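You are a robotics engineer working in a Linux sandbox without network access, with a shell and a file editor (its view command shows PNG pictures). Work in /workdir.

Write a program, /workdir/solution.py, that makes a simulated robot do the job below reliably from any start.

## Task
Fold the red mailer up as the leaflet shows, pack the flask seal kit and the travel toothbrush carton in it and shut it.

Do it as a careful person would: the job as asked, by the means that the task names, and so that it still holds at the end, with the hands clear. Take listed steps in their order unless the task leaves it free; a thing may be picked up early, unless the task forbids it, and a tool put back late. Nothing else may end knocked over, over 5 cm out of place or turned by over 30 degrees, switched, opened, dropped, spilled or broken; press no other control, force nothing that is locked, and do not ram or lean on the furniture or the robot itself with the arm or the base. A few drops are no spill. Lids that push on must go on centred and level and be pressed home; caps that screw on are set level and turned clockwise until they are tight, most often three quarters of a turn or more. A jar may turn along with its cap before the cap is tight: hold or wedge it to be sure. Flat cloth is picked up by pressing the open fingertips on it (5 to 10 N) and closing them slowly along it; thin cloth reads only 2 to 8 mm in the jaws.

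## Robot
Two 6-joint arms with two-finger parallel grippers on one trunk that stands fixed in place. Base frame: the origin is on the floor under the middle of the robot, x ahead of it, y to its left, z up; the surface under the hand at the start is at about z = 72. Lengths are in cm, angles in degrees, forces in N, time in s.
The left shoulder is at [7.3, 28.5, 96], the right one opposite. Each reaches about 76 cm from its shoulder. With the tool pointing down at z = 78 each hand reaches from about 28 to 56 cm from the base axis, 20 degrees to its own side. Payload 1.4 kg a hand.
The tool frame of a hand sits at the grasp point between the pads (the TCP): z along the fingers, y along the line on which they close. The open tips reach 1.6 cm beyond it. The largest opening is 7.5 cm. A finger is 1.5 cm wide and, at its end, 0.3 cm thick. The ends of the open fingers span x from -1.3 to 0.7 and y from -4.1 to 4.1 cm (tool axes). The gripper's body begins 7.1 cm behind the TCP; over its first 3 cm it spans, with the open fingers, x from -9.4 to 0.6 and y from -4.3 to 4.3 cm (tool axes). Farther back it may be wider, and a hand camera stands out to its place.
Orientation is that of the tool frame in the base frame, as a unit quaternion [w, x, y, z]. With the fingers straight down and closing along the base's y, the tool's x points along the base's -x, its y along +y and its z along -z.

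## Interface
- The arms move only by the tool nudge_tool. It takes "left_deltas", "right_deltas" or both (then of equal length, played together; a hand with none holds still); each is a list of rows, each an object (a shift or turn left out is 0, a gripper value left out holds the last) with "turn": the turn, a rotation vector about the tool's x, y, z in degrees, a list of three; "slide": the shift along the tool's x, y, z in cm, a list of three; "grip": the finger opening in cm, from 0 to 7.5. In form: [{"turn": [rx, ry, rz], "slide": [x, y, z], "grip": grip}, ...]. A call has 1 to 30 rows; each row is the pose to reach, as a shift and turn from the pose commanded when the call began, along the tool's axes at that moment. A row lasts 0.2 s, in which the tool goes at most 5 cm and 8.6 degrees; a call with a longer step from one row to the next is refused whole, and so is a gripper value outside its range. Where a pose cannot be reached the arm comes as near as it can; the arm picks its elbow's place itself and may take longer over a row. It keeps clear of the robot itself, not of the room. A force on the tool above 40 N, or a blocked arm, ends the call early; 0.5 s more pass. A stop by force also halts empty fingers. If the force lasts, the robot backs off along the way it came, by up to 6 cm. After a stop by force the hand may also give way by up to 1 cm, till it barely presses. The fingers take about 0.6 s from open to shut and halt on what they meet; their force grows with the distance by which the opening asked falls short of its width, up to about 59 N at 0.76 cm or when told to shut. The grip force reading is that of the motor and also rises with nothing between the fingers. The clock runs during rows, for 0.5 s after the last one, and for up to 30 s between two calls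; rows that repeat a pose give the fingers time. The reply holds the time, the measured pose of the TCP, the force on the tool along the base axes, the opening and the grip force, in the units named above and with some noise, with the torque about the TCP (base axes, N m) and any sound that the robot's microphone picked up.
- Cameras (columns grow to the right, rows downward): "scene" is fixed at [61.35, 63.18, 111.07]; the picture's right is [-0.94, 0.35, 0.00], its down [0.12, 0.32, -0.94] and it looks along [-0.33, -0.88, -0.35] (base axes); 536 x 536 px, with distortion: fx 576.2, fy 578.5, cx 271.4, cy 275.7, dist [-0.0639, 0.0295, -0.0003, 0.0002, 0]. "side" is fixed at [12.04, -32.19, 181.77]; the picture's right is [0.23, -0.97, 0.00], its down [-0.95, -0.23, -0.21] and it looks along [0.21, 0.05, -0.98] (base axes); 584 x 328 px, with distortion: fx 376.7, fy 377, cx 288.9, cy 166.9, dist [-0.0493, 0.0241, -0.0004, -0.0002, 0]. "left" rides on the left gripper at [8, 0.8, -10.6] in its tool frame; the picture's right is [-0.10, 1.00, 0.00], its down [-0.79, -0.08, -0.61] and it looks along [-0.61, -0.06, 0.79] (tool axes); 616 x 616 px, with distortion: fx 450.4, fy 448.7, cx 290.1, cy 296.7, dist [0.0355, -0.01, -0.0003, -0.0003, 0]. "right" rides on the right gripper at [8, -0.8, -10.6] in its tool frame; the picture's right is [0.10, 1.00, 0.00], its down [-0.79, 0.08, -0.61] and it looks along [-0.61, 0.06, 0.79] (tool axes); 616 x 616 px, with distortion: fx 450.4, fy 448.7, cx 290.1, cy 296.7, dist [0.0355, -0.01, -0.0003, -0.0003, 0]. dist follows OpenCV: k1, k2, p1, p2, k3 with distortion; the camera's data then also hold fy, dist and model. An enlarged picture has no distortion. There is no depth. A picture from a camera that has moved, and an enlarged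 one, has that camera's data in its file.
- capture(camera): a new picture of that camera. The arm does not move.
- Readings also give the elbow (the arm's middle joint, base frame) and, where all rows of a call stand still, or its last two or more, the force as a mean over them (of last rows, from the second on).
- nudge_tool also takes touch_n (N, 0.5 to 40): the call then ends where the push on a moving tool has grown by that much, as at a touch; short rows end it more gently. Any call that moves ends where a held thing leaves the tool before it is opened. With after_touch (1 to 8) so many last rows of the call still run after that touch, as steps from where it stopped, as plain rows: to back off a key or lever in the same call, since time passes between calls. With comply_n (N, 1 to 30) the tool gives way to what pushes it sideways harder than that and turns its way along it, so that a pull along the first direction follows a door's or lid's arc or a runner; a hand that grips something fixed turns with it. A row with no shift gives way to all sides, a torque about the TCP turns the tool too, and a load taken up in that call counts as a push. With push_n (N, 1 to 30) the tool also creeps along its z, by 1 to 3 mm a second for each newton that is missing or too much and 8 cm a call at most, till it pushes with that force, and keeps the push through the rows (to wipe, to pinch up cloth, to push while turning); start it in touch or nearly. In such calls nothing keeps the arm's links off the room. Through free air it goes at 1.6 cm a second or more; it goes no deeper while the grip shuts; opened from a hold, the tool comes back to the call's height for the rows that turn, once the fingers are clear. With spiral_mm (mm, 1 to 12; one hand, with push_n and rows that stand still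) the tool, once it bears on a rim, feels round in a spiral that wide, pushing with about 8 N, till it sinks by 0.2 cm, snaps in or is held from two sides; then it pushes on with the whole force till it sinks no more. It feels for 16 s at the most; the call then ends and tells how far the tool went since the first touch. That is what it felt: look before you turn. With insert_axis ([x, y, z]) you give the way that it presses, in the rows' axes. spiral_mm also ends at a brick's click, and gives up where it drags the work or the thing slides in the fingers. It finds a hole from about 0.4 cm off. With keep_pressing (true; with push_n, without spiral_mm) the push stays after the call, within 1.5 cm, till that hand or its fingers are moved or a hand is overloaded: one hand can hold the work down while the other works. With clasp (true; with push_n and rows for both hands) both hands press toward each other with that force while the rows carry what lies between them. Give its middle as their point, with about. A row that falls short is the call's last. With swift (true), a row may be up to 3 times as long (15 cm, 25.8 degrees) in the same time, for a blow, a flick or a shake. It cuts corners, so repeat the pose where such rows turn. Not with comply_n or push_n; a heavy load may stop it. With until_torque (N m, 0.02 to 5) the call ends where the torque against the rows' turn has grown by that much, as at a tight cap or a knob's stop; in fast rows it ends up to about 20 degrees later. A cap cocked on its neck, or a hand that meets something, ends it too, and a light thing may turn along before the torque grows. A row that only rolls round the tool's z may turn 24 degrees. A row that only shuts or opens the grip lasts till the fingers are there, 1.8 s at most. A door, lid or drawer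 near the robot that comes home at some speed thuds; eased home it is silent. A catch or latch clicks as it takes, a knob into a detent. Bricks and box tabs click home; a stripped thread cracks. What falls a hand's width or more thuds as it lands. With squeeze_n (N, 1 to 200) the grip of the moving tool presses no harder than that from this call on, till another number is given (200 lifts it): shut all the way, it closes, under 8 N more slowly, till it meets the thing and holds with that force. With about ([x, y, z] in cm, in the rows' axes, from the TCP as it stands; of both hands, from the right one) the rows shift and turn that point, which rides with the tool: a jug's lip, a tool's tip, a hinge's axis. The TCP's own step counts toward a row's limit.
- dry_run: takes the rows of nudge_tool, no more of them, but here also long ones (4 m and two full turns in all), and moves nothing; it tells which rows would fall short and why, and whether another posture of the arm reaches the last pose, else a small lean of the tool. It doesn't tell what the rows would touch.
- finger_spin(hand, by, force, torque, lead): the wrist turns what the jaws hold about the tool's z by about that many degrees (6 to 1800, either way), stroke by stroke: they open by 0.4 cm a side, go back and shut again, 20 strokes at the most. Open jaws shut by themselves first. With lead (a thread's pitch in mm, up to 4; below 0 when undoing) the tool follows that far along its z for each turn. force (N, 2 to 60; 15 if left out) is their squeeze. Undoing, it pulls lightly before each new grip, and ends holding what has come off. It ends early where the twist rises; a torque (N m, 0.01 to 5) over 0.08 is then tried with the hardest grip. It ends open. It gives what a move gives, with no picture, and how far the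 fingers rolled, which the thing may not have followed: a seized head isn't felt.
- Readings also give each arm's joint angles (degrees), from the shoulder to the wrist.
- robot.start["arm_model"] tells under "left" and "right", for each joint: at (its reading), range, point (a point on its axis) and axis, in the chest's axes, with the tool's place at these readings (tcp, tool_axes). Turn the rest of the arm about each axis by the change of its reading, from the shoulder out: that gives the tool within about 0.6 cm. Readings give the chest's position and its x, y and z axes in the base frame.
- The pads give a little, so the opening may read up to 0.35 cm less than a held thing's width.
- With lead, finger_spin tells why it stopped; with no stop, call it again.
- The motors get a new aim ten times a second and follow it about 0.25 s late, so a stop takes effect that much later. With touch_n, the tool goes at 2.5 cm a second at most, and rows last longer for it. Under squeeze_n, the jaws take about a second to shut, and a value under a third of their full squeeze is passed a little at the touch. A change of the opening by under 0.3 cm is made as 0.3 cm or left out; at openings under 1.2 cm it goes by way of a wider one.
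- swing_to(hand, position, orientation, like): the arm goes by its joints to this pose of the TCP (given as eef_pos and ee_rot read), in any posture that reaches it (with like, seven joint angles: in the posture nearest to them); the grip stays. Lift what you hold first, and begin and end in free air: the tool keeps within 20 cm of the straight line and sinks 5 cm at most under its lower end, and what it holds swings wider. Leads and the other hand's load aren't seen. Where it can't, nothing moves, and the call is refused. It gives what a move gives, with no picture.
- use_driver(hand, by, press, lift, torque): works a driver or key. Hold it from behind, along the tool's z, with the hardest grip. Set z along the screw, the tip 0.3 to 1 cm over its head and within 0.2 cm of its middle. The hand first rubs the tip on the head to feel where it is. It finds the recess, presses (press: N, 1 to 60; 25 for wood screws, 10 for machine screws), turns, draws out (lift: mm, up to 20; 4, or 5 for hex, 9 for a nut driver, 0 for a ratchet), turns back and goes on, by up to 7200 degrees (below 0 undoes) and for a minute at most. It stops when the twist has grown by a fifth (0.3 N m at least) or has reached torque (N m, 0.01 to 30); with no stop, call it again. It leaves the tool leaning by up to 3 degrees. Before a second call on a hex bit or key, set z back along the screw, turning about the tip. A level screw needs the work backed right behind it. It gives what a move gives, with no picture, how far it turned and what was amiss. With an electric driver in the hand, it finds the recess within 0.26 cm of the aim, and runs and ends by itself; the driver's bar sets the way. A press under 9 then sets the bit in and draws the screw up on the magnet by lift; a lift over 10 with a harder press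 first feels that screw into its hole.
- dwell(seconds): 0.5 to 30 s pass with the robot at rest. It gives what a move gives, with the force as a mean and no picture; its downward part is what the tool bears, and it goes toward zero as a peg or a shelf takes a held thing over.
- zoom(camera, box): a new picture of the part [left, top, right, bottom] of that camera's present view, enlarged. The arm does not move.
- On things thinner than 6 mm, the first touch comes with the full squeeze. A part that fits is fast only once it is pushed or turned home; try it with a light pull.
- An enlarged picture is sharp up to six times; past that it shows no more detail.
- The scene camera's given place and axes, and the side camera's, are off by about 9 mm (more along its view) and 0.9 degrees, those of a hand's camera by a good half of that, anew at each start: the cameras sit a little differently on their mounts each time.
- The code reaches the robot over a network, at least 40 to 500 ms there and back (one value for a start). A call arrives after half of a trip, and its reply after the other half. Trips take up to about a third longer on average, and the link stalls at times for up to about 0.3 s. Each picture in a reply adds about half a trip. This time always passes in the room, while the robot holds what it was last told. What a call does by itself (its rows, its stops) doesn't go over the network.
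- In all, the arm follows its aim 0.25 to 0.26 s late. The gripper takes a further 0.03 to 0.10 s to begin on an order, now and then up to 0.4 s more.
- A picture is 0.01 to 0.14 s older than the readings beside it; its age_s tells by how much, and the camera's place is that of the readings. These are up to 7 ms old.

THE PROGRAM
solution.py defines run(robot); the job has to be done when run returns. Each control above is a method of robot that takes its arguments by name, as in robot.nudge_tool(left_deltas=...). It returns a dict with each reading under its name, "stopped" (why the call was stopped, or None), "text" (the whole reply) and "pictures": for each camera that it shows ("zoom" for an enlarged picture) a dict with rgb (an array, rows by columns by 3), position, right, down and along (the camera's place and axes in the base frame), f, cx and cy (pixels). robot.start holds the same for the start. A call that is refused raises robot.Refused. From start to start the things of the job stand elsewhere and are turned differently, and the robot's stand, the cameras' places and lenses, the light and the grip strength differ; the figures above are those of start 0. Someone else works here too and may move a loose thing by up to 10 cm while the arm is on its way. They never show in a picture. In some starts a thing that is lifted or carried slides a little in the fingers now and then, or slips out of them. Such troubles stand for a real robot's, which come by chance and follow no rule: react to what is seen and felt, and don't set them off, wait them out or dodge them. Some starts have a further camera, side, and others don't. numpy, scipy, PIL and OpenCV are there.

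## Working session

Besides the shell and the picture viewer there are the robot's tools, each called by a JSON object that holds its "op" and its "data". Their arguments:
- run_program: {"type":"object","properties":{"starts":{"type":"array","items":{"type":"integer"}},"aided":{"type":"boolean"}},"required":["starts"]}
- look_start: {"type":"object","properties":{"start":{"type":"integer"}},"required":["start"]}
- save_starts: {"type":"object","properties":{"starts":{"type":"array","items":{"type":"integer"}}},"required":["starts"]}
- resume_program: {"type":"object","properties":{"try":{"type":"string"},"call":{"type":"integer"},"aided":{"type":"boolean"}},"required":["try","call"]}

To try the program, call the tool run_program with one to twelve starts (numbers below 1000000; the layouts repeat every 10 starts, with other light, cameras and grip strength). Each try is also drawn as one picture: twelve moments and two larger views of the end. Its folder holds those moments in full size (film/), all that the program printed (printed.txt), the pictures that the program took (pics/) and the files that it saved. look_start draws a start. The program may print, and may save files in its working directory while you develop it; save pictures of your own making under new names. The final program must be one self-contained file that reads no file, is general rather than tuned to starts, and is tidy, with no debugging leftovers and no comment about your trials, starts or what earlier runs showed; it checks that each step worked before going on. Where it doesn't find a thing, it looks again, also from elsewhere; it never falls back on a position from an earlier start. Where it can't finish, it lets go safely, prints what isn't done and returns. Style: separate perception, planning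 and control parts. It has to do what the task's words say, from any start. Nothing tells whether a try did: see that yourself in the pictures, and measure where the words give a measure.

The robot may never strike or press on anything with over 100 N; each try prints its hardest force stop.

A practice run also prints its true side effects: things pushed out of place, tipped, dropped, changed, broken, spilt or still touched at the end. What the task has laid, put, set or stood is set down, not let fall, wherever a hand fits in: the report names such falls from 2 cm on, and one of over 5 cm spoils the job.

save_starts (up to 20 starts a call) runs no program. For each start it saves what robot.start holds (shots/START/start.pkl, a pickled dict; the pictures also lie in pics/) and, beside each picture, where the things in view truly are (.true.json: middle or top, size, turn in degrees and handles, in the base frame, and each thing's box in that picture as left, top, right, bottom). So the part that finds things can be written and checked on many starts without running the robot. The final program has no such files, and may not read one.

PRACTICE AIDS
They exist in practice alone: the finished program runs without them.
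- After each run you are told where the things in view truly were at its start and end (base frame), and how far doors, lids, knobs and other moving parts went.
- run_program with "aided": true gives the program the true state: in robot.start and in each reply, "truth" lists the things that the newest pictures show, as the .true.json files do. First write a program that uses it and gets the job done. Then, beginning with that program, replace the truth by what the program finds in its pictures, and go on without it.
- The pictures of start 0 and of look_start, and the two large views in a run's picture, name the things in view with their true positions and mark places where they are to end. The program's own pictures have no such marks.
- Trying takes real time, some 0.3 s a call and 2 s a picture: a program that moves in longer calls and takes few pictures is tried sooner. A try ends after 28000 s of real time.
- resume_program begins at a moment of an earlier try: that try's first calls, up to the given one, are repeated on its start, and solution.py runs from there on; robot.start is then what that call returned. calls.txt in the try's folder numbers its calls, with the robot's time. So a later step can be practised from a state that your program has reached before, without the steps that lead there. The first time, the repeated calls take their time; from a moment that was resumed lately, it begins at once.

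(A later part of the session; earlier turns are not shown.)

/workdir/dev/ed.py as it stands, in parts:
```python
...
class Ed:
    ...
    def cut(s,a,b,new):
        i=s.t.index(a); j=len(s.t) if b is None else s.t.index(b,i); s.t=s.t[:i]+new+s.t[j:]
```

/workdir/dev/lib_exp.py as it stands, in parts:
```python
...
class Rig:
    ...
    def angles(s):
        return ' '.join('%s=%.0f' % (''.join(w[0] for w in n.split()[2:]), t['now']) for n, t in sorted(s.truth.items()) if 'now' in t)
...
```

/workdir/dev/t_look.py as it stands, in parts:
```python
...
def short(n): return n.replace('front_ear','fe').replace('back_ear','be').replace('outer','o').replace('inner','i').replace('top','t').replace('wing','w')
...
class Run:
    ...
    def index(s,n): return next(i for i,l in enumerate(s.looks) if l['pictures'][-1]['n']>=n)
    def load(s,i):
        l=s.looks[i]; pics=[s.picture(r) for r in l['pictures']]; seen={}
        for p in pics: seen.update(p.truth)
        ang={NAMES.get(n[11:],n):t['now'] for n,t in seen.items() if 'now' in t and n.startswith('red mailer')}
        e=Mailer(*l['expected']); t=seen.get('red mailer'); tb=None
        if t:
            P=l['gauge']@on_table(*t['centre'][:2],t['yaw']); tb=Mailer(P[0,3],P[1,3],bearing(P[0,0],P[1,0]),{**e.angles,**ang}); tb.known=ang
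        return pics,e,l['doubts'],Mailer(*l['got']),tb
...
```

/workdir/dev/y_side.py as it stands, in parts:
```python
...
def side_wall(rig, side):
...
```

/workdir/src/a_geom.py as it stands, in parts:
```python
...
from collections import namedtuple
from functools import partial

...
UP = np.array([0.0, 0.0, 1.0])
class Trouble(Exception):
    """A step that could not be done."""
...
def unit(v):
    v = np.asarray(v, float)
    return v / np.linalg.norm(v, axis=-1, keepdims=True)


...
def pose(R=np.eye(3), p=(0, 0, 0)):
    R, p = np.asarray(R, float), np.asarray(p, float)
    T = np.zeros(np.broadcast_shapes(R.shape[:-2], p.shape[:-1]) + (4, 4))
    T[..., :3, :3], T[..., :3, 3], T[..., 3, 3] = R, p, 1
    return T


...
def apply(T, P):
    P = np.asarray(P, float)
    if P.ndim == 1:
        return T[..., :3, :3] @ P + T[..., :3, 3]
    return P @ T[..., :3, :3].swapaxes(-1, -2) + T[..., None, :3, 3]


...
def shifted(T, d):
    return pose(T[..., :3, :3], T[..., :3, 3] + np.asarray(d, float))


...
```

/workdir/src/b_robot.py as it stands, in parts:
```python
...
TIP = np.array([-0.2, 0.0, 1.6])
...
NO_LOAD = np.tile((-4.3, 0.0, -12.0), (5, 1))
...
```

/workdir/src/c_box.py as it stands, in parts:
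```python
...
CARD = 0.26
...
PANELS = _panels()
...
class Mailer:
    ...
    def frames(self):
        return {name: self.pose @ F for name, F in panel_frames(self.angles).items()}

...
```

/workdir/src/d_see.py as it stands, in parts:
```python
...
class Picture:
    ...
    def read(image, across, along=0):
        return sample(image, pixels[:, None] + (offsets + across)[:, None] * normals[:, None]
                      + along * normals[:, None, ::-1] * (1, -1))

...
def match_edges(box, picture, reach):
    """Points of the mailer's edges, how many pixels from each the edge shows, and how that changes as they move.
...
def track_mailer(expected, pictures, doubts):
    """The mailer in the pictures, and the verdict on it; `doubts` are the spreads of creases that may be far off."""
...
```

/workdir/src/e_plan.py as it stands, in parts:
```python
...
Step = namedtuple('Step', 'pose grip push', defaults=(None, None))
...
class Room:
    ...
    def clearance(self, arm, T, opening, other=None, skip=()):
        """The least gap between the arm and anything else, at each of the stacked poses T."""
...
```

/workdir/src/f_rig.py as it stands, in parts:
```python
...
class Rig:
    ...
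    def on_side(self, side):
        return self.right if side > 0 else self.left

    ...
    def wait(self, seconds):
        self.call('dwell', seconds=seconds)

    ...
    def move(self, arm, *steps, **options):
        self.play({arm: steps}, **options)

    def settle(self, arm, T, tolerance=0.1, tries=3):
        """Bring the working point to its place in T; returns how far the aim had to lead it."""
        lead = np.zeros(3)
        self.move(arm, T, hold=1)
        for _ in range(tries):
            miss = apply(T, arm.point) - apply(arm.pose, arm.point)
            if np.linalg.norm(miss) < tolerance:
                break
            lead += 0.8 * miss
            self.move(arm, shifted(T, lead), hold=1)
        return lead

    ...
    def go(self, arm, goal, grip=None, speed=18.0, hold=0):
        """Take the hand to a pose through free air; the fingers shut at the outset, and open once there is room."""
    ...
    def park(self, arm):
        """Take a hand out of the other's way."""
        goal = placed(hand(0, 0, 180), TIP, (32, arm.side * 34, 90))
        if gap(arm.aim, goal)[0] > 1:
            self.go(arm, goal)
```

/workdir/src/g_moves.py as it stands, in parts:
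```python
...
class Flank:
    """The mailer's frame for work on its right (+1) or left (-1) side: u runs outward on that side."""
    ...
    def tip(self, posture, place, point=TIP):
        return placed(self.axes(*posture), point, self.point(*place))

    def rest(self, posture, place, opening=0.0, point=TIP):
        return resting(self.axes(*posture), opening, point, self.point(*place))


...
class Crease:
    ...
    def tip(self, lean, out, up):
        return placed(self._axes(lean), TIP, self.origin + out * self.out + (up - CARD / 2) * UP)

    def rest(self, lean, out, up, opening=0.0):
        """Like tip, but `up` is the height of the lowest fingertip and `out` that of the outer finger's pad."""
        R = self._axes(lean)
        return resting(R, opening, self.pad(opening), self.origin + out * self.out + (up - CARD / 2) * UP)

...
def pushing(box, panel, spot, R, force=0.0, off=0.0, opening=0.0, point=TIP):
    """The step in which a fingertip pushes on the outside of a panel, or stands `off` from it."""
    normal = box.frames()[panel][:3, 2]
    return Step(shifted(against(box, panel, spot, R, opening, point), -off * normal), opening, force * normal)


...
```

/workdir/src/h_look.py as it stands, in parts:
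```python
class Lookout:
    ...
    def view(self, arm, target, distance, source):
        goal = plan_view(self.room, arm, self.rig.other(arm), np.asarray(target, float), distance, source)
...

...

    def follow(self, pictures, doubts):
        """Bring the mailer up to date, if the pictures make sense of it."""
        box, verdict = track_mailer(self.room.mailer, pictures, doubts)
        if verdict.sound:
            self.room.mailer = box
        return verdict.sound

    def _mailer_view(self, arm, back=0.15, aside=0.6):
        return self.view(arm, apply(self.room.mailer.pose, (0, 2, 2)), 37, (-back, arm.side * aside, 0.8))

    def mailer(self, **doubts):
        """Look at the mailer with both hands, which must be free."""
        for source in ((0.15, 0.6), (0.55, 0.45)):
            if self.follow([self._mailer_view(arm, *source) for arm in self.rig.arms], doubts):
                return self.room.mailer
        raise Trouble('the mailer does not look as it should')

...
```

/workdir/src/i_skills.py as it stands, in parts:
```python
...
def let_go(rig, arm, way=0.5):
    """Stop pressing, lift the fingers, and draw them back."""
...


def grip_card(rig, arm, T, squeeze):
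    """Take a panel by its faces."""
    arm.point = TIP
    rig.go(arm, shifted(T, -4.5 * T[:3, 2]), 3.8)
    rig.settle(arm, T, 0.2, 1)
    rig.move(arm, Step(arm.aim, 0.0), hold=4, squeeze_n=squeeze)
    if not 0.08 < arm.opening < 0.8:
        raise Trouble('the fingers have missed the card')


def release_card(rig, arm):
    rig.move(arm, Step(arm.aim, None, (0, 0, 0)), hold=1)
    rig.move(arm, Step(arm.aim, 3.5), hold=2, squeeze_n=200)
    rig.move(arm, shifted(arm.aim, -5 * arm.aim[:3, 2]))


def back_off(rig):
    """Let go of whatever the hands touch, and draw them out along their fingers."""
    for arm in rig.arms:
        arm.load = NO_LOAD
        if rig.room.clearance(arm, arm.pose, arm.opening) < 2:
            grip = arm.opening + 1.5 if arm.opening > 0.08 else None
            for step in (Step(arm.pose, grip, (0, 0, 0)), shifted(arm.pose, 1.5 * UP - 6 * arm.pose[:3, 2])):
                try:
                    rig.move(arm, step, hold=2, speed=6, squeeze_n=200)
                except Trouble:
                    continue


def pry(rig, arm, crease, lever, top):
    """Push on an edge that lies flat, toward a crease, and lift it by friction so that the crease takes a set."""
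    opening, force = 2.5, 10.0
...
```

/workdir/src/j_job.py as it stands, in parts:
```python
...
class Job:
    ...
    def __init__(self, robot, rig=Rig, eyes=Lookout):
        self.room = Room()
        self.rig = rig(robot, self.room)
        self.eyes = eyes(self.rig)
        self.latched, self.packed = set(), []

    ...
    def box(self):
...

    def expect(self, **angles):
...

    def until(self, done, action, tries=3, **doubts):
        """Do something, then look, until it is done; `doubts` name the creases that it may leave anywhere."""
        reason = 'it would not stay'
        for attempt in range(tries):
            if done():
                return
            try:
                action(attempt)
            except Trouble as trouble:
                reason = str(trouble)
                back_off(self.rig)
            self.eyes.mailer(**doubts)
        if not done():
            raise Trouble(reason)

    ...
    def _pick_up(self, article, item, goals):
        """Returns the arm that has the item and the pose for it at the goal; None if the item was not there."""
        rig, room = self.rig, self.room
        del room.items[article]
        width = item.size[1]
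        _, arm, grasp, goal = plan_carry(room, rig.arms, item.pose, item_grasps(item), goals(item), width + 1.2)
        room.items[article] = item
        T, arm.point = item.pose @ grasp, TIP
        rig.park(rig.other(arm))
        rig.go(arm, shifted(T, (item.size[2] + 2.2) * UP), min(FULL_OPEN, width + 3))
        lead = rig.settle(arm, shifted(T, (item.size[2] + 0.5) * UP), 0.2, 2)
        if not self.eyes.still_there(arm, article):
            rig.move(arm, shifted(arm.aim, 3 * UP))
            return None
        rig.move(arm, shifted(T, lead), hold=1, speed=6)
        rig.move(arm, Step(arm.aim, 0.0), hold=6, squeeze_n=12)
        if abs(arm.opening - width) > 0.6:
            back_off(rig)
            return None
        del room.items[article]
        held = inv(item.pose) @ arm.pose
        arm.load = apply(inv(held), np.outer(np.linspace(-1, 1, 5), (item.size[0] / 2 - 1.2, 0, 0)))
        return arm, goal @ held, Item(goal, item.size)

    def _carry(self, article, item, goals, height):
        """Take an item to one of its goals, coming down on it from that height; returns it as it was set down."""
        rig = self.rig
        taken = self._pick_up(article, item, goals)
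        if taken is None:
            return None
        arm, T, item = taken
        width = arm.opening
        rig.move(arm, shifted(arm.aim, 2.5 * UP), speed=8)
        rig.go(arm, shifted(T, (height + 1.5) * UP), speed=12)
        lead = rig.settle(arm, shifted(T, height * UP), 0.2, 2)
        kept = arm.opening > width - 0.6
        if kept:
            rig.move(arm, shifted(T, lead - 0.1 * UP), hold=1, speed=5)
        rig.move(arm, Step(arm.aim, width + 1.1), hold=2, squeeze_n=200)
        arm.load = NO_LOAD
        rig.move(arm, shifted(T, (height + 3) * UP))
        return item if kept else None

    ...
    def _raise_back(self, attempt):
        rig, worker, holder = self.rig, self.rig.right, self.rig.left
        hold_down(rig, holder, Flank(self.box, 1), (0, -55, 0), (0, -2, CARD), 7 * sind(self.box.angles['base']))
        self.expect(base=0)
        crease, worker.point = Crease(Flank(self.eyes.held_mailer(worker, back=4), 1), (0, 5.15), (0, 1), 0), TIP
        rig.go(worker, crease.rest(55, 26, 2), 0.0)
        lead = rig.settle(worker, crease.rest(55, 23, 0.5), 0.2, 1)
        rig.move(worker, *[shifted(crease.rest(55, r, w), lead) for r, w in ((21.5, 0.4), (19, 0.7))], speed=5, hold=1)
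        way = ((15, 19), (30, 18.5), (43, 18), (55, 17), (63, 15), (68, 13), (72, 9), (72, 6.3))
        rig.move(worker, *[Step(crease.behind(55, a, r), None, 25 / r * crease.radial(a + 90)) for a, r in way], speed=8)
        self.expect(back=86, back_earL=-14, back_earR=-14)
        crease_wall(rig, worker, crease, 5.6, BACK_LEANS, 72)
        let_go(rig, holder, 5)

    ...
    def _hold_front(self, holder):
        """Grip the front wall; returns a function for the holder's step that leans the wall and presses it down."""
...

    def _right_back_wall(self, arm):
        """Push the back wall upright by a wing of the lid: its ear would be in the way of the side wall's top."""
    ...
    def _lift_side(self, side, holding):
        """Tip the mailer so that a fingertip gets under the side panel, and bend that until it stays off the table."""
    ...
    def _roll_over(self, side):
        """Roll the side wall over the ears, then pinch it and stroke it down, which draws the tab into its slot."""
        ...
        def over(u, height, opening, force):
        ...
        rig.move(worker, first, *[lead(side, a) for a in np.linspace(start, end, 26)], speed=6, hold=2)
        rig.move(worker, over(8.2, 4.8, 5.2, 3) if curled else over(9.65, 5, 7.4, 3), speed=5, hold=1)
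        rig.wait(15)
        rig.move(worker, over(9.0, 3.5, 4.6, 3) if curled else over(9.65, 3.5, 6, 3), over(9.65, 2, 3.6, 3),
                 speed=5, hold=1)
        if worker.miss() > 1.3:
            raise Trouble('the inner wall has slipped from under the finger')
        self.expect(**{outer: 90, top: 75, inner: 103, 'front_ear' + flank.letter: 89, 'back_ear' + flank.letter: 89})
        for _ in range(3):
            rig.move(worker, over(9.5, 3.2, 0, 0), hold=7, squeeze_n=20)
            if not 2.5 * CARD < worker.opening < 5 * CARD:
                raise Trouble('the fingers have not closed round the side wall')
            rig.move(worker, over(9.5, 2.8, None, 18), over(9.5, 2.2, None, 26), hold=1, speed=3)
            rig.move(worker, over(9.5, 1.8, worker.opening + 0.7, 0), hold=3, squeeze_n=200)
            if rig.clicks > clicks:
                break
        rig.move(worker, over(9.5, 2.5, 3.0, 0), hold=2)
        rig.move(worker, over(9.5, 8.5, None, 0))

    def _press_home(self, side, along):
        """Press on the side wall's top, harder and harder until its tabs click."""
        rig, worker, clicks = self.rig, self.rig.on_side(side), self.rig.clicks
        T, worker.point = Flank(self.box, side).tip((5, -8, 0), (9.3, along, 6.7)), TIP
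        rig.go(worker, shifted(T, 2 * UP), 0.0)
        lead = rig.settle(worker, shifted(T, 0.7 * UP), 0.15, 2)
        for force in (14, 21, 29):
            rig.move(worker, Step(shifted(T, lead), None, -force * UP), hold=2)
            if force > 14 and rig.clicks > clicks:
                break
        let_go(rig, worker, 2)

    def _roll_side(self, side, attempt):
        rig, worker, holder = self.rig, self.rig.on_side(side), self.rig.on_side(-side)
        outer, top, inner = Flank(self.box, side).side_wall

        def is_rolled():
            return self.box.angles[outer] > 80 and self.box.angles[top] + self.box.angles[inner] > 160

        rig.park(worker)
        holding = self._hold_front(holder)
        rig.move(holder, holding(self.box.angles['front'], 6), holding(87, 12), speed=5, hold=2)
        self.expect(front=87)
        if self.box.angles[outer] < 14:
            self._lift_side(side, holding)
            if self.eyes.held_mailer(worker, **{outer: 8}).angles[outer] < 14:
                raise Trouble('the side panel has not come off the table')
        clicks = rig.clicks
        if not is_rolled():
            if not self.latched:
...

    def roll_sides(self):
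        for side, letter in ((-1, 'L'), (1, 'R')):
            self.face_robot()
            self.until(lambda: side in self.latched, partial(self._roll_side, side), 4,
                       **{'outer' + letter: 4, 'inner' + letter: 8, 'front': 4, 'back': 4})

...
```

```bash
cd /workdir; cat src/e_plan.py dev/z_dev.py; cat dev/mk dev/lg dev/lv dev/ed.py; ls dev
```

```text
# ===========================================================================
# Planning: what the arms must keep clear of, and ways through it
# ===========================================================================

Step = namedtuple('Step', 'pose grip push', defaults=(None, None))


def box_gap(points, centre, size):
    """Distance of points from a box that is square to their axes."""
    return np.linalg.norm(np.maximum(np.abs(points - centre) - np.multiply(size, 0.5), 0), axis=-1)


class Room:
    """The things on the table as last seen."""

    KEEP_OUT = (((0, 0, 75), (34.4, 108, 30)), ((-4, 0, 110), (20, 30, 60)), ((85, -60, 85), (50, 84, 40)))

    def __init__(self):
        self.mailer = None
        self.items = {}
        self.table_x = 32.0

    def gaps(self, points):
        """Distance of the points from each thing."""
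        result = {'table': points[..., 2] - TABLE_Z}
        for i, (centre, size) in enumerate(self.KEEP_OUT):
            result['zone%d' % i] = box_gap(points, centre, size)
        for name, item in self.items.items():
            result[name] = box_gap(apply(inv(item.pose), points), 0, item.size)
        if self.mailer is not None:
            result.update(self.mailer.gaps(points))
        return result

    def clearance(self, arm, T, opening, other=None, skip=()):
        """The least gap between the arm and anything else, at each of the stacked poses T."""
        centres = arm.balls(T, opening)
        least = (np.min([g for name, g in self.gaps(centres).items() if name not in skip], 0) - BALL_RADII).min(-1)
        if other is not None:
            least = np.minimum(least, arms_gap(centres, other.balls(other.pose, other.opening)) - ARMS_APART)
        return least


ARMS_APART = 1.0


def arms_gap(centres, others):
    a, b = centres[..., COARSE, :], others[..., COARSE, :]
    d = np.linalg.norm(a[..., :, None, :] - b[..., None, :, :], axis=-1)
    return (d - BALL_RADII[COARSE, None] - BALL_RADII[COARSE]).min((-1, -2))


COARSE = np.flatnonzero((BALL_RADII > 0.5) | (BALL_DEPTH > 1))
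JOINT_REACH = np.array([0.8, 0.8, 0.7, 0.5, 0.4, 0.2])


def plan_transit(room, arm, other, goal, opening, berth=2.0):
    """Poses that lead the arm to the goal through free air, found by two trees that grow in joint space."""
    kin = arm.kin
    ends = [kin.solve(arm.aim), kin.solve(goal)]
    end_poses = kin.chain(ends)[0]
    end_gaps = room.clearance(arm, end_poses, opening, other)
    least_margin = min(3.0, arm.margin(end_poses).min() - 0.5)

    def length(a, b):
        return np.abs(a - b) @ JOINT_REACH

    def line(a, b, step):
        return np.linspace(a, b, int(length(a, b) / step) + 2)[1:]

    def free(a, b):
        q = line(a, b, 2.0)
        T = kin.chain(q)[0]
        need = np.min([np.minimum(berth, g - 0.25 + 0.08 * length(q, e)) for g, e in zip(end_gaps, ends)], 0)
        return arm.margin(T).min() >= least_margin and (room.clearance(arm, T, opening, other) >= need).all()

    def search():
        rng = np.random.default_rng(0)
        trees = [[[ends[0]]], [[ends[1]]]]
        for k in range(600):
            mine, theirs = trees[k % 2], trees[1 - k % 2]
            if k < 8:
                target = kin.solve(shifted(end_poses[k % 2], (6, 12, 20, 28)[k // 2] * unit((-(k // 4) / 2, 0, 1))))
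            else:
                target = ends[0] + rng.uniform(-0.1, 1.1, 6) * (ends[1] - ends[0]) + rng.normal(0, 22, 6)
            branch = min(mine, key=lambda path: length(path[-1], target))
            target = branch[-1] + (target - branch[-1]) * min(1, 40 / (length(branch[-1], target) + 1e-6))
            if not free(branch[-1], target):
                continue
            mine.append(branch + [target])
            for far in sorted(theirs, key=lambda path: length(path[-1], target))[:3]:
                if free(target, far[-1]):
                    return (mine[-1] + far[::-1])[::1 - 2 * (k % 2)]
        raise Trouble('no free way for the %s arm' % arm.name)

    path = ends if free(*ends) else search()
    i = 0
    while i < len(path) - 2:
        j = next(j for j in range(len(path) - 1, i, -1) if j == i + 1 or free(path[i], path[j]))
        path, i = path[:i + 1] + path[j:], i + 1
    return list(kin.chain(np.concatenate([line(a, b, 5.0) for a, b in zip(path, path[1:])]))[0][:-1]) + [goal]


# ---- development harness: logs truth beside the estimates, and saves what each look had
import pickle, time, traceback, sys
def log(*a):
    s = ' '.join(str(np.round(x, 2).tolist()) if isinstance(x, (np.ndarray, float, tuple)) else str(x) for x in a)
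    with open('log.txt', 'a') as f: f.write(s + '\n')
NAMES = {'front wall':'front','back wall':'back','lid':'lid','tuck flap':'flap'}
for _s,_l in (('left','L'),('right','R')):
    for _a,_b in (('front ear','front_ear'),('back ear','back_ear'),('outer wall','outer'),('wall top','top'),('inner wall','inner'),('lid wing','wing')): NAMES[_s+' '+_a]=_b+_l
def short(n): return n.replace('front_ear','fe').replace('back_ear','be').replace('outer','o').replace('inner','i').replace('top','t').replace('wing','w')
def where(): return ' '.join('%s:%d' % (f.name, f.lineno) for f in traceback.extract_tb(sys.exc_info()[2])[-4:])
def caller(): return next((f.name for f in traceback.extract_stack()[::-1] if f.name.startswith('_') and f.name not in ('_track_mailer', '_send', '_anchor', '_run_code', '_run_module_as_main', '_mailer_view')), '')
DEV = dict(n=0, base=0, truth={}, fresh={}, looks=[], gauge=np.eye(4), t=0)
class DevRig(Rig):
    def call(s, control, **kw):
        DEV['n'] += 1
        r = Rig.call(s, control, **kw); DEV['t'] = r.get('t', DEV['t'])
        if control in ('capture', 'zoom'):
            fresh = {t['name']: t for t in r.get('truth') or []}; DEV['truth'].update(fresh); DEV['last'] = fresh
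        for l in r['text'].split('\n'):
            if l and not l.startswith(('t:','left_','right_','chest','taken')) and 'joints allow' not in l and 'times; it has' not in l and 'stops so far' not in l and not l.startswith('stopped in'): log('>>', DEV['n'], caller(), l[:200])
        if r.get('stopped'): log('stopped', r['stopped'][:200])
        return r
    def picture(s, camera):
        p = Rig.picture(s, camera); p.truth = DEV['last']
        p.record = dict(camera=camera, n=DEV['n'], truth=p.truth, arms=[(a.name, a.errors.values, a.pose, a.opening) for a in s.arms])
        return p
    def play(s, paths, *args, **kw):
        Rig.play(s, paths, *args, **kw)
        g = arms_gap(*[a.balls(a.aim, a.opening) for a in s.arms])
        if g < 1.5: log('   !! arms gap', float(g), caller())
        if DEV.get('verbose') and s.room.mailer is not None and 'go' not in [f.name for f in traceback.extract_stack()[-4:]]:
            B = s.room.mailer.pose
            for a in paths: log('     ', DEV['n'], a.name[0], 'at', np.round(apply(inv(B) @ a.pose, a.point), 1), 'aim', np.round(apply(inv(B) @ a.aim, a.point), 1), 'F', np.round(a.force @ B[:3, :3]).astype(int), 'o', a.opening)
            if SPY and 'settle' not in [f.name for f in traceback.extract_stack()[-4:]]:
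                s.call('capture', camera=SPY); P, ang, tilt = true_state(DEV['last']); old = DEV.setdefault('spied', {})
                new = {k: a for k, a in ang.items() if abs(a - old.get(k, 0)) > 1.6}; old.update(new); D = inv(B) @ P if P is not None else np.eye(4)
                log('          true', '(%.1f %.1f %.0f)' % (D[0, 3], D[1, 3], bearing(D[0, 0], D[1, 0])), 'tilt%d' % tilt if tilt else '', ' '.join('%s=%.0f' % (short(k), a) for k, a in sorted(new.items())))
def true_state(seen):
    ang = {NAMES.get(n[11:], n): t['now'] for n, t in seen.items() if 'now' in t and n.startswith('red mailer')}
    t = seen.get('red mailer')
    return (None if t is None else DEV['gauge'] @ on_table(*t['centre'][:2], t['yaw'])), ang, (t or {}).get('tilt')
class DevLookout(Lookout):
    def survey(s):
        Lookout.survey(s)
        t = DEV['truth'].get('red mailer'); b = s.room.mailer
        if t: DEV['gauge'] = b.pose @ inv(on_table(*t['centre'][:2], t['yaw'])); log('blank', DEV['cal'], b.x, b.y, b.yaw, 'true', t['centre'], t['yaw'])
        pass
    def item(s, article):
        it = Lookout.item(s, article); t = DEV['truth'].get(article.name)
        if t: log('#%d' % DEV['n'], article.hue, it.pose[:2, 3], 'err', it.pose[:2, 3] - apply(DEV['gauge'], t['centre'])[:2], '%.0f' % (wrap(2 * (bearing(*it.pose[:2, 0]) - t['yaw'] - bearing(*DEV['gauge'][:2, 0]))) / 2), it.size)
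        return it
    def still_there(s, arm, article):
        r = Lookout.still_there(s, arm, article)
        if not r: log('   NOT still there', DEV['n'])
        return r
_track_mailer = track_mailer
def track_mailer(e, pictures, doubts):
    box, v = _track_mailer(e, pictures, doubts)
    seen = {}
    for p in pictures: seen.update(p.truth)
    P, ang, tilt = true_state(seen); txt = ''
    if P is not None:
        D = inv(P) @ box.pose; txt = 'err(%.1f %.1f %.0f)%s' % (D[0, 3], D[1, 3], bearing(D[0, 0], D[1, 0]), ' tilt%d' % tilt if tilt else '')
    show = [k for k in PANELS if k in ang and (k in doubts or abs(box.angles[k] - ang[k]) > 3.5)]
    log('#%d' % DEV['n'], caller(), 'box %.1f %.1f %.0f' % (box.x, box.y, box.yaw), txt, '' if v.sound else 'BAD', ' '.join('%s=%.0f/%.0f' % (short(k), box.angles[k], ang[k]) for k in show))
    DEV['looks'].append(dict(pictures=[p.record for p in pictures], expected=(e.x, e.y, e.yaw, e.angles), doubts=doubts, gauge=DEV['gauge'], got=(box.x, box.y, box.yaw, box.angles), caller=caller()))
    pickle.dump(DEV['looks'], open('looks.pkl', 'wb'))
    return box, v
_calibrate = calibrate
def calibrate(arms, sightings, box):
    r = _calibrate(arms, sightings, box); DEV.setdefault('cal', []).append((len(sightings), round(float(r[2].max()), 1))); return r
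class DevJob(Job):
    def until(s, done, action, tries=3, **doubts):
        def logged(attempt):
            name = getattr(action, 'func', action).__name__; s.save()
            log('==', name, [getattr(a, 'hue', a) for a in getattr(action, 'args', ())], attempt, 'call', DEV['n'], 't', DEV['t'])
            DEV['verbose'] = name in VERBOSE
            DEV['actions'] = DEV.get('actions', 0) + 1
            if DEV['actions'] > ACTIONS: raise StopIteration
            try: action(attempt)
            except Trouble as e: log('TROUBLE', e, where()); raise
            finally: DEV['verbose'] = False
        Job.until(s, done, logged, tries, **doubts)
    def save(s):
        b = s.box
        DEV.setdefault('states', {})[DEV['n']] = dict(box=(b.x, b.y, b.yaw, b.angles), items={k.hue: tuple(v) for k, v in s.room.items.items()}, table_x=s.room.table_x, latched=set(s.latched), packed=[tuple(i) for i in s.packed], errors=[a.errors.values for a in s.rig.arms], gauge=DEV['gauge'])
        pickle.dump(DEV['states'], open('states.pkl', 'wb'))
def run(robot):
    first = 0
    if RESUME:
        folder, call, first = RESUME
        import glob
        st = pickle.load(open(glob.glob('/workdir/runs/%s/**/start.pkl' % folder, recursive=True)[0], 'rb'))
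        states = pickle.load(open(glob.glob('/workdir/runs/%s/**/states.pkl' % folder, recursive=True)[0], 'rb'))
        S = states[min(k for k in states if k >= call)]
        now = robot.start; robot.start = st
    job = DevJob(robot, DevRig, DevLookout)
    pickle.dump({k: v for k, v in robot.start.items()}, open('start.pkl', 'wb'))
    if RESUME:
        DEV['n'] = call; DEV['gauge'] = S['gauge']; job.room.mailer = Mailer(*S['box']); job.room.table_x = S['table_x']; job.latched = S['latched']; job.packed = [Item(*i) for i in S['packed']]
        job.room.items = {a: Item(*S['items'][a.hue]) for a in (KIT, CARTON) if a.hue in S['items']}
        for a, v in zip(job.rig.arms, S['errors']): a.errors = Errors(a.kin, v); a.read(now); a.forget_aim()
    for name, step in job.steps()[first:LAST]:
        try: step()
        except StopIteration: break
        except Trouble as e:
            log('FAILED', name, e, where()); back_off(job.rig); return
    job.save(); log('DONE call', DEV['n'], 't', DEV['t'])
#!/bin/bash
# dev/mk "RESUME=None; LAST=9; VERBOSE=()"
cd /workdir; (cat src/[a-j]_*.py dev/z_dev.py; echo "RESUME=None; LAST=9; VERBOSE=(); SPY=None; ACTIONS=999"; echo "$1") > solution.py; python3 -m py_compile solution.py
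#!/bin/bash
# dev/lg run [start] : the logs of a run
for d in /workdir/runs/$(printf %03d $1)_start${2:-*}; do [ -f $d/log.txt ] && { echo "--- $(basename $d)"; sed 's/front_ear/fe/g; s/back_ear/be/g' $d/log.txt | cut -c1-220; }; done
#!/bin/bash
/workdir/dev/lg $@ | sed 's/^ *//; s/aim \[[^]]*\] //' | awk '/^true/{printf "   %s",$0; next}{printf "\n%s",$0}' | cut -c1-190
import sys
class Ed:
    def __init__(s,name): s.p=[f for f in __import__('glob').glob('/workdir/src/*.py')+['/workdir/dev/z_dev.py'] if f.split('/')[-1].startswith(name)][0]; s.t=open(s.p).read()
    def __enter__(s): return s
    def __exit__(s,e,*a):
        if e is None: open(s.p,'w').write(s.t)
    def r(s,a,b,n=1):
        assert s.t.count(a)==n,(s.p,s.t.count(a),a); s.t=s.t.replace(a,b)
    def cut(s,a,b,new):
        i=s.t.index(a); j=len(s.t) if b is None else s.t.index(b,i); s.t=s.t[:i]+new+s.t[j:]
a1.py
a2.py
a3.py
a4.py
base0.py
cam.py
e1.py
e10.py
e11.py
e12.py
e13.py
e14.py
e15.py
e16.py
e17.py
e18.py
e19.py
e2.py
e20.py
e21.py
e3.py
e4.py
e5.py
e6.py
e7.py
e8.py
e9.py
ed.py
geo.py
l2
l3
lg
lib_body.py
lib_box.py
lib_exp.py
lib_fit0.py
lib_geom.py
lv
mk
mk.sh
mk2.sh
mock.py
mock2.py
rect.py
rl.py
s4.py
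t_chk.py
t_dp.py
t_dp2.py
t_env.py
t_look.py
t_see.py
tools.py
v.py
vl.py
x_pic.py
x_shim.py
y_drag.py
y_ears.py
y_items.py
y_lid.py
y_side.py
y_walls.py
z_dev.py
```

```bash
cd /workdir; cat dev/t_look.py dev/rl.py; ls runs | tail -22; dev/lv 72 | tail -50
```

```text
# replay of looks: L = looks(run); pics, expected, truebox = L.load(i)
exec(open('/workdir/dev/t_see.py').read())
NAMES = {'front wall':'front','back wall':'back','lid':'lid','tuck flap':'flap'}
for _s,_l in (('left','L'),('right','R')):
    for _a,_b in (('front ear','front_ear'),('back ear','back_ear'),('outer wall','outer'),('wall top','top'),('inner wall','inner'),('lid wing','wing')): NAMES[_s+' '+_a]=_b+_l
def short(n): return n.replace('front_ear','fe').replace('back_ear','be').replace('outer','o').replace('inner','i').replace('top','t').replace('wing','w')
def rundir(n): return glob.glob('/workdir/runs/%03d_start%s*'%(int(str(n).partition('.')[0]),str(n).partition('.')[2]))[0] if '.' not in str(n) else '/workdir/runs/%03d_start%s'%(int(n.split('.')[0]),n.split('.')[1])
class Run:
    def __init__(s,n):
        s.n=n; s.d=rundir(n); s.start=pickle.load(open(s.d+'/start.pkl','rb'))
        s.looks=pickle.load(open(s.d+'/looks.pkl','rb')) if os.path.exists(s.d+'/looks.pkl') else []
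        caps=[int(l.split()[0]) for l in open(s.d+'/calls.txt') if l.split()[-1] in('capture','zoom')]
        fs=[f for f in sorted(glob.glob(s.d+'/pics/*.png'),key=lambda f:int(os.path.basename(f).split('_')[0])) if not os.path.basename(f).startswith('000')]
        s.files=dict(zip(caps[::-1],fs[::-1])); s.arms=[Arm('left',s.start),Arm('right',s.start)]
    def data(s,n):
        f=s.files[n]; c=json.load(open(f[:-4]+'.json')); c['rgb']=cv2.imread(f)[:,:,::-1].copy(); return c
    def picture(s,r):
        for a,(name,v,P,o) in zip(s.arms,r['arms']): a.errors=Errors(a.kin,v); a.pose=P; a.opening=o
        d=s.data(r['n']); p=Picture(d,s.arms,r['camera']); p.rgb=d['rgb']; p.truth=r['truth']; p.n=r['n']; return p
    def index(s,n): return next(i for i,l in enumerate(s.looks) if l['pictures'][-1]['n']>=n)
    def load(s,i):
        l=s.looks[i]; pics=[s.picture(r) for r in l['pictures']]; seen={}
        for p in pics: seen.update(p.truth)
        ang={NAMES.get(n[11:],n):t['now'] for n,t in seen.items() if 'now' in t and n.startswith('red mailer')}
        e=Mailer(*l['expected']); t=seen.get('red mailer'); tb=None
        if t:
            P=l['gauge']@on_table(*t['centre'][:2],t['yaw']); tb=Mailer(P[0,3],P[1,3],bearing(P[0,0],P[1,0]),{**e.angles,**ang}); tb.known=ang
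        return pics,e,l['doubts'],Mailer(*l['got']),tb
def bright(rgb): return np.clip(255*(rgb/255.)**0.75,0,255).astype(np.uint8)
def misfit_image(p,box):
    model,scale=silhouette(box,p),p.scale(box.pose[:3,3])
    _,labels=cv2.connectedComponents(opened(p.red,1).astype(np.uint8)); att=np.isin(labels,labels[model&(labels>0)])
    bad=opened(att&~model|model&p.light,0.3*scale)
    im=bright(p.rgb); im[p.hidden]=im[p.hidden]//2+np.uint8([0,0,90]); im[bad]=(255,255,0); return wire(p,box,im)
def restore(run,call):
    r=Run(run); S=pickle.load(open(r.d+'/states.pkl','rb')); S=S[min(k for k in S if k>=call)]
    room=Room(); room.mailer=Mailer(*S['box']); room.table_x=S['table_x']; room.items={a:Item(*S['items'][a.hue]) for a in (KIT,CARTON) if a.hue in S['items']}
    for a,v in zip(r.arms,S['errors']): a.recalibrate(Errors(a.kin,v))
    return r,room,r.arms[0],r.arms[1]
def put(arm,T,opening=None):
    arm.pose=arm.aim=T; arm.q=arm.wanted=arm.errors.readings(T)
    if opening is not None: arm.opening=opening
def part(i): return 'f%.0f'%(1.6-BALL_DEPTH[i]) if i<FINGERS else ('cam' if FINGERS+20<=i<FINGERS+26 else 'palm' if i<FINGERS+20 else 'load' if i<FINGERS+31 else 'arm%d'%(i-FINGERS-31))
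def near(room,arm,T,op,n=3,skip=0):
    C=arm.balls(T,op); far=np.flatnonzero(BALL_DEPTH<1.6-skip); G={k:(g-BALL_RADII)[far] for k,g in room.gaps(C).items()}
    return 'm%.0f '%arm.margin(T)+' '.join('%s:%.1f(%s)'%(k,g,part(far[i])) for g,k,i in sorted((g.min(),k,g.argmin()) for k,g in G.items())[:n])
def apart(a,Ta,oa,b,Tb,ob):
    A,B=a.balls(Ta,oa),b.balls(Tb,ob); d=np.linalg.norm(A[:,None]-B[None],axis=-1)-BALL_RADII[:,None]-BALL_RADII; i,j=np.unravel_index(d.argmin(),d.shape); return '%.1f(%s-%s)'%(d.min(),part(i),part(j))
exec(open('/workdir/dev/t_look.py').read())
# re-run the looks of runs: rl.py run[:call,call] ...
for arg in sys.argv[1:]:
    n,_,calls=arg.partition(':'); r=Run(n)
    for i in ([r.index(int(c)) for c in calls.split(',')] if calls else range(len(r.looks))):
        pics,e,d,got,tb=r.load(i); t0=time.time(); box,v=track_mailer(e,pics,d); dt=time.time()-t0
        m=np.concatenate([np.abs(match_edges(box,p,3).distances)<2.5 for p in pics]); mf=np.sum([misfit(box,p) for p in pics],0)
        D=inv(tb.pose)@box.pose if tb else np.eye(4)
        print(n,pics[-1].n,r.looks[i]['caller'][:11],'err(%.2f %.2f %.1f)'%(D[0,3],D[1,3],bearing(D[0,0],D[1,0])),'ok' if v.sound else 'BAD','%d/%d'%(m.sum(),len(m)),'bare%.0f stray%.0f'%tuple(mf),'%.1fs'%dt,' '.join('%s=%.0f/%.0f'%(short(k),box.angles[k],tb.known[k]) for k in PANELS if tb and k in tb.known and (k in d or abs(box.angles[k]-tb.known[k])>3.5)))
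053_start4
054_start4
055_start4
056_start4
057_start4
058_start4
059_start4
060_start4
061_start4
062_start4
063_start0
063_start4
063_start9
064_start4
065_start4
066_start4
067_start4
068_start4
069_start4
070_start4
071_start4
072_start4
323 l at [-9.1, -2.4, 1.5] F [0, -1, 3] o 3.64   true (-0.3 0.1 -0)  iL=62 oL=89 tL=96
325 l at [-9.5, -2.3, 3.0] F [0, 0, -2] o 1.66   true (-0.3 0.1 -0)  iL=94 tL=75
TROUBLE the fingers have not closed round the side wall logged:2182 _roll_side:1966 _roll_over:1927
#334  box 40.6 -1.1 -91 err(0.0 -0.1 0)  front=85/85 back=84/85 beL=88/83 oL=52/50 tL=38/51 iL=54/46
== _roll_side [-1] 1 call 334 t 901.4
337 r at [4.7, -5.5, 3.9] F [1, 0, 1] o 3.78
338 r at [4.7, -5.4, 3.8] F [1, -1, 1] o 0.26   true (-0.0 0.2 -0)  beL=83 front=85 iL=46
340 r at [4.9, -5.4, 3.6] F [0, -1, 14] o 0.26   true (-0.0 0.1 -0)  front=87
343 l at [-11.5, 5.7, 11.8] F [-1, 4, -2] o 0.0   true (-0.0 0.1 -0) tilt4 back=91 beL=87 front=91 lid=2 oL=49 tL=51 wL=3
345 l at [-16.5, 9.2, 12.2] F [4, -8, 2] o 0.0   true (-0.0 0.1 -0)  back=87 beL=83 front=87 wL=1
349 l at [-7.3, -2.3, 6.2] F [-4, -2, 1] o 5.69   true (-0.0 0.1 -0)  back=85 beL=90 oL=90
351 l at [-8.1, -2.4, 4.5] F [-1, -1, 1] o 5.2   true (-0.0 0.1 -0)  iL=69 oL=84 tL=61
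354 l at [-9.5, -2.5, 1.7] F [3, 4, 0] o 3.61   true (-0.0 0.1 -0)  iL=79 oL=89 tL=85
356 l at [-9.2, -2.3, 3.3] F [1, 2, 0] o 1.42   true (-0.0 0.1 -0)  iL=99 oL=90 tL=73
TROUBLE the fingers have not closed round the side wall logged:2182 _roll_side:1966 _roll_over:1927
#365  box 40.2 -1.3 -92 err(-0.0 -0.1 0)  front=83/82 back=83/84 beL=89/83 oL=52/51 tL=38/51 iL=54/50
== _roll_side [-1] 2 call 365 t 981.8
368 r at [4.6, -5.7, 3.9] F [1, 0, 2] o 3.8
369 r at [4.6, -5.6, 3.9] F [1, -1, 1] o 0.27   true (-0.1 0.1 -0)  beL=83 front=83 feR=83 iL=50
371 r at [4.7, -5.5, 3.7] F [1, -1, 13] o 0.27   true (-0.1 0.1 -0)  front=87
374 l at [-11.5, 5.5, 11.9] F [-1, 4, -1] o 0.0   true (-0.1 -0.0 -0) tilt4 back=91 beL=87 front=91 oL=50 tL=51 wL=3
376 l at [-16.7, 9.1, 12.2] F [3, -7, 3] o 0.0   true (-0.1 0.1 -0)  back=87 beL=83 front=87 wL=1
380 l at [-7.2, -2.3, 6.3] F [-4, -2, 2] o 5.71   true (-0.1 0.1 -0)  back=85 beL=90 oL=90
382 l at [-8.2, -2.3, 4.6] F [0, -1, 2] o 5.21   true (0.0 0.1 -1)  iL=72 oL=84 tL=57
385 l at [-9.5, -2.5, 1.7] F [1, 0, 2] o 3.63   true (0.0 0.1 -1)  iL=83 oL=89 tL=82
387 l at [-9.4, -2.2, 3.3] F [0, 1, 0] o 1.23   true (-0.1 0.1 -0)  iL=105 tL=70
>> 389 _roll_over heard: click
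389 l at [-10.1, -2.8, 2.3] F [-2, -2, 29] o 0.91   true (0.0 0.1 -1)  back=88 iL=90 tL=90
stopped stopped in row 2 (left hand): the force on the tool passed its limit at 56 N (the readings are from after the stop); the commanded pose is now the measured one
TROUBLE the move ended early: stopped in row 2 (left hand): the force on the tool passed its limit at 56 N (the readings are from after the stop); the commanded pose is now the measured one 
#401  box 39.9 -1.0 -91 err(0.0 -0.1 0) BAD front=87/88 back=88/88 oL=89/90 tL=53/89 iL=61/91
#405  box 40.0 -1.0 -91 err(0.0 -0.0 0)  front=87/88 oL=89/90 tL=55/89 iL=67/91
== _roll_side [-1] 3 call 405 t 1082.6
408 r at [4.6, -5.3, 3.8] F [1, -1, 0] o 3.8
409 r at [4.5, -5.1, 3.8] F [0, 1, 1] o 0.26   true (-0.0 0.2 -0) tilt1 
411 r at [4.6, -5.4, 3.6] F [-1, 1, 10] o 0.26   true (-0.0 0.2 -0) tilt2 
414 l at [-11.6, 5.8, 11.7] F [-2, 4, -2] o 0.0   true (-0.0 0.2 -0) tilt3 back=90 front=90 wL=6
416 l at [-16.6, 9.2, 12.2] F [1, -3, 0] o 0.0   true (-0.0 0.2 -0) tilt3 wL=1
421 l at [-7.3, -2.2, 6.2] F [-4, -1, 1] o 5.9   true (0.1 0.2 -1) tilt3 
423 l at [-8.5, -2.8, 4.0] F [-4, -3, 1] o 5.2   true (0.2 0.3 -2) tilt2 
426 l at [-9.8, -2.2, 1.7] F [0, 1, 3] o 3.6   true (0.2 0.3 -1) tilt2 
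428 l at [-9.3, -2.2, 3.5] F [-2, -1, -1] o 0.9   true (0.2 0.2 -1) tilt2 
430 l at [-9.9, -2.5, 2.8] F [-2, -3, 32] o 0.88   true (0.2 0.2 -1)  front=87
432 l at [-9.7, -2.8, 1.0] F [1, 2, -3] o 1.59   true (-0.2 -0.3 2)  
434 l at [-9.5, -2.5, 2.8] F [0, 0, -1] o 0.88   true (-0.1 -0.2 1) tilt2 front=89
436 l at [-10.1, -2.9, 2.1] F [-1, -3, 28] o 0.88   true (-0.1 -0.3 1)  
stopped stopped in row 2 (left hand): the force on the tool passed its limit at 89 N (the readings are from after the stop); the commanded pose is now the measured one
TROUBLE the move ended early: stopped in row 2 (left hand): the force on the tool passed its limit at 89 N (the readings are from after the stop); the commanded pose is now the measured one 
#448  box 39.4 -0.8 -89 err(0.0 0.0 0)  front=88/88 back=90/90 oL=90/90 tL=53/87 iL=61/92
FAILED rolling the side walls over the move ended early: stopped in row 2 (left hand): the force on the tool passed its limit at 89 N (the readings are from after the stop); the commanded po
```

```bash
cd /workdir; cat > /tmp/t1.py <<'E'
exec(open('/workdir/dev/t_look.py').read())
r=Run('72.4')
for c in (401,405,448,334):
    pics,e,d,got,tb=r.load(r.index(c)); box,v=track_mailer(e,pics,d)
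    print(c,v, {short(k):round(a) for k,a in box.angles.items() if 'L' in k})
    for p in pics:
        E=match_edges(box,p,3); ok=np.abs(E.distances)<2.5
        fr=box.frames(); eye=p.pose[:3,3]
        print('  ',' '.join('%s:%d/%d(%.2f)'%(short(k),ok[E.panels==k].sum(),(E.panels==k).sum(),abs(unit(eye-apply(fr[k],(*np.mean(PANELS[k][3],0),0)))@fr[k][:3,2])) for k in PANELS if (E.panels==k).any()))
E
python3 /tmp/t1.py
```

```text
401 Verdict(cost=np.float64(-38.5), share=np.float64(0.5503472222222222), sound=np.False_) {'feL': 89, 'beL': 89, 'oL': 89, 'tL': 75, 'iL': 103, 'wL': 2}
   base:0/42(0.82) front:0/45(0.03) back:0/1(0.34) lid:1/3(0.39) flap:19/20(0.44) feR:10/22(0.73) beR:11/11(0.76) oR:0/15(0.67) iR:32/33(0.60) wR:34/36(0.30) feL:12/12(0.37) beL:0/1(0.35) oL:22/26(0.34) wL:13/14(0.45)
   base:3/43(0.81) front:0/46(0.03) back:1/3(0.32) lid:1/3(0.37) flap:18/19(0.41) feR:26/26(0.39) beR:24/25(0.33) oR:3/4(0.94) wR:20/20(0.44) feL:0/10(0.75) oL:4/18(0.75) tL:24/24(0.38) wL:32/33(0.30)
405 Verdict(cost=np.float64(-105.25901141553256), share=np.float64(0.9543973941368078), sound=np.True_) {'feL': 89, 'beL': 89, 'oL': 90, 'tL': 75, 'iL': 103, 'wL': 2}
   base:1/1(0.80) front:86/86(0.34) back:1/1(0.63) lid:1/2(0.72) flap:39/45(0.80) feR:5/5(0.59) beR:10/10(0.66) oR:19/20(0.67) tR:2/2(0.64) iR:45/46(0.61) wR:34/35(0.59) feL:1/1(0.15) oL:35/36(0.12) tL:0/1(0.80) wL:31/31(0.77)
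   base:0/1(0.73) front:105/107(0.39) back:1/1(0.65) lid:1/2(0.73) flap:29/29(0.79) feR:5/5(0.29) beR:16/16(0.11) oR:30/30(0.82) tR:1/1(0.82) iR:6/6(0.82) wR:11/11(0.81) oL:17/19(0.67) tL:24/24(0.34) wL:31/31(0.62)
448 Verdict(cost=np.float64(-46.199999999999996), share=np.float64(0.6072727272727273), sound=np.False_) {'feL': 88, 'beL': 89, 'oL': 89, 'tL': 90, 'iL': 90, 'wL': 1}
   front:10/49(0.05) back:0/2(0.30) lid:2/4(0.37) flap:21/22(0.42) feR:9/22(0.74) beR:12/12(0.76) oR:0/14(0.67) iR:33/35(0.61) wR:33/35(0.28) feL:11/11(0.38) beL:0/1(0.36) oL:31/33(0.35) wL:15/16(0.44)
   base:5/45(0.81) front:0/56(0.02) back:0/2(0.31) lid:1/3(0.37) flap:20/21(0.43) feR:26/26(0.39) beR:24/24(0.32) oR:3/3(0.95) wR:20/20(0.45) feL:0/11(0.74) oL:2/16(0.75) tL:24/24(0.60) wL:32/33(0.30)
334 Verdict(cost=np.float64(-63.000000000000014), share=np.float64(0.7111517367458866), sound=np.True_) {'feL': 89, 'beL': 89, 'oL': 51, 'tL': 42, 'iL': 50, 'wL': 1}
   base:3/4(0.82) front:25/47(0.05) back:1/3(0.40) lid:0/2(0.45) flap:22/24(0.51) feR:8/24(0.74) beR:12/12(0.77) oR:1/13(0.67) iR:28/29(0.60) wR:32/33(0.36) feL:16/16(0.37) beL:1/1(0.35) oL:4/6(0.36) iL:3/3(0.94) wL:17/17(0.53)
   base:1/1(0.81) front:24/51(0.07) back:1/2(0.37) lid:0/2(0.41) flap:21/23(0.46) feR:26/26(0.39) beR:22/23(0.31) oR:3/4(0.95) wR:17/18(0.49) feL:6/18(0.75) beL:3/12(0.75) oL:9/10(0.99) tL:18/26(0.77) iL:37/58(0.02) wL:28/29(0.33)
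```

```bash
cd /workdir; cat > /tmp/e.py <<'E'
exec(open('dev/ed.py').read())
with Ed('f') as e:
    e.r('''    def settle(self, arm, T,''','''    def relax(self, arm):
        """Stop pushing. This has to come before the fingers open, or the hand would fly on."""
        self.move(arm, Step(arm.aim, None, (0, 0, 0)), hold=2)

    def pinch(self, arm, squeeze):
        """Shut the fingers with that force, until they have come to rest."""
        self.move(arm, Step(arm.aim, 0.0), hold=4, squeeze_n=squeeze)
        for _ in range(6):
            before = arm.opening
            self.wait(0.5)
            if before - arm.opening < 0.05:
                break

    def release(self, arm, opening):
        self.relax(arm)
        self.move(arm, Step(arm.aim, opening), hold=2, squeeze_n=200)

    def settle(self, arm, T,''')
with Ed('h') as e:
    e.cut('    def _mailer_view',None,'''    def mailer(self, *arms, **doubts):
        """Look at the mailer with the hands that are free: both, unless they are named."""
        target = apply(self.room.mailer.pose, (0, 2, 2))
        for back, aside in ((0.4, 0.55), (0.62, 0.35)):
            pictures = [self.view(arm, target, 37, (-back, arm.side * aside, 0.8)) for arm in arms or self.rig.arms]
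            box, verdict = track_mailer(self.room.mailer, pictures, doubts)
            if verdict.sound:
                self.room.mailer = box
                return box
        raise Trouble('the mailer does not look as it should')
''')
    e.cut('    def follow','    def mailer','')
with Ed('i') as e:
    e.r('''    rig.move(arm, Step(arm.aim, 0.0), hold=4, squeeze_n=squeeze)
''','''    rig.pinch(arm, squeeze)
''')
    e.r('''    rig.move(arm, Step(arm.aim, None, (0, 0, 0)), hold=1)
    rig.move(arm, Step(arm.aim, 3.5), hold=2, squeeze_n=200)
''','''    rig.release(arm, 3.5)
''')
    e.cut('def back_off','def pry','''def back_off(rig):
    """Let go of whatever the hands touch, and draw them out along their fingers."""
    for arm in rig.arms:
        arm.load = NO_LOAD
        with suppress(Trouble):
            rig.move(arm, Step(arm.pose, None, (0, 0, 0)), hold=2)
    for arm in rig.arms:
        if rig.room.clearance(arm, arm.pose, arm.opening) < 2:
            with suppress(Trouble):
                rig.release(arm, arm.opening + 1.5 if arm.opening > 0.08 else None)
            with suppress(Trouble):
                rig.move(arm, shifted(arm.pose, 1.5 * UP - 6 * arm.pose[:3, 2]), hold=2, speed=6)


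''')
with Ed('a') as e:
    e.r('from functools','from contextlib import suppress\nfrom functools')
with Ed('j') as e:
    e.t=e.t.replace('eyes.held_mailer','eyes.mailer')
    e.r("        rig.move(arm, Step(arm.aim, 0.0), hold=6, squeeze_n=12)\n","        rig.pinch(arm, 12)\n")
    e.r("        rig.move(arm, Step(arm.aim, width + 1.1), hold=2, squeeze_n=200)\n","        rig.release(arm, width + 1.1)\n")
    e.cut("        for _ in range(3):\n            rig.move(worker, over(9.5, 3.2","    def roll_sides",'''        for _ in range(3):
            rig.move(worker, over(9.5, 3.2, 1.5, 0), hold=1)
            rig.pinch(worker, 20)
            if not 2.5 * CARD < worker.opening < 5 * CARD:
                raise Trouble('the fingers have not closed round the side wall')
            rig.move(worker, over(9.5, 2.8, None, 18), over(9.5, 2.2, None, 26), hold=1, speed=3)
            rig.release(worker, worker.opening + 0.7)
            if rig.clicks > clicks:
                break
        rig.move(worker, over(9.5, 2.5, 3.0, 0), hold=2)
        rig.move(worker, over(9.5, 8.5, None, 0))

    def _press_home(self, side, along, force):
        rig, worker = self.rig, self.rig.on_side(side)
        T, worker.point = Flank(self.box, side).tip((5, -8, 0), (9.3, along, 6.7)), TIP
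        rig.go(worker, shifted(T, 2 * UP), 0.0)
        lead = rig.settle(worker, shifted(T, 0.7 * UP), 0.15, 2)
        rig.move(worker, Step(shifted(T, lead), None, -force * UP), hold=2)
        let_go(rig, worker, 2)

    def _is_rolled(self, side):
        return self.box.angles[Flank(self.box, side).side_wall[0]] > 80

    def _roll_side(self, side, attempt):
        rig, worker, holder = self.rig, self.rig.on_side(side), self.rig.on_side(-side)
        (outer, top, inner), clicks = Flank(self.box, side).side_wall, rig.clicks
        rig.park(worker)
        holding = self._hold_front(holder)
        rig.move(holder, holding(self.box.angles['front'], 6), holding(87, 12), speed=5, hold=2)
        self.expect(front=87)
        if self.box.angles[outer] < 14:
            self._lift_side(side, holding)
            if self.eyes.mailer(worker, **{outer: 8}).angles[outer] < 14:
                raise Trouble('the side panel has not come off the table')
        if not self._is_rolled(side):
            if not self._is_rolled(-side):
                self._right_back_wall(worker)
            self._roll_over(side)
            self.eyes.mailer(worker, **{outer: 4, top: 4, inner: 8})
            if not self._is_rolled(side):
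                raise Trouble('the side wall has sprung open')
        if rig.clicks == clicks and not self._is_rolled(-side):
            self._right_back_wall(worker)
        self._press_home(side, (-0.5, 0.5, -1.5)[attempt % 3], 14 if rig.clicks > clicks else 21)
        self.expect(front=88, back=88, **{top: 92, inner: 87})
        release_card(rig, holder)

''')
    e.r('''            self.until(lambda: side in self.latched, partial(self._roll_side, side), 4,
''','''            clicks = self.rig.clicks
            self.until(lambda: self.rig.clicks > clicks and self._is_rolled(side), partial(self._roll_side, side), 4,
''')
    e.r("self.latched, self.packed = set(), []","self.packed = []")
with Ed('z') as e:
    e.r("latched=set(s.latched), ",""); e.r(" job.latched = S['latched'];","")
E
python3 /tmp/e.py; dev/mk "RESUME=('069_start4',284,4); LAST=9; VERBOSE=('_roll_side','_put_in','_fold_wing','_bend_flap','_close'); SPY='side'; ACTIONS=12"
```

```text
(no output)
```

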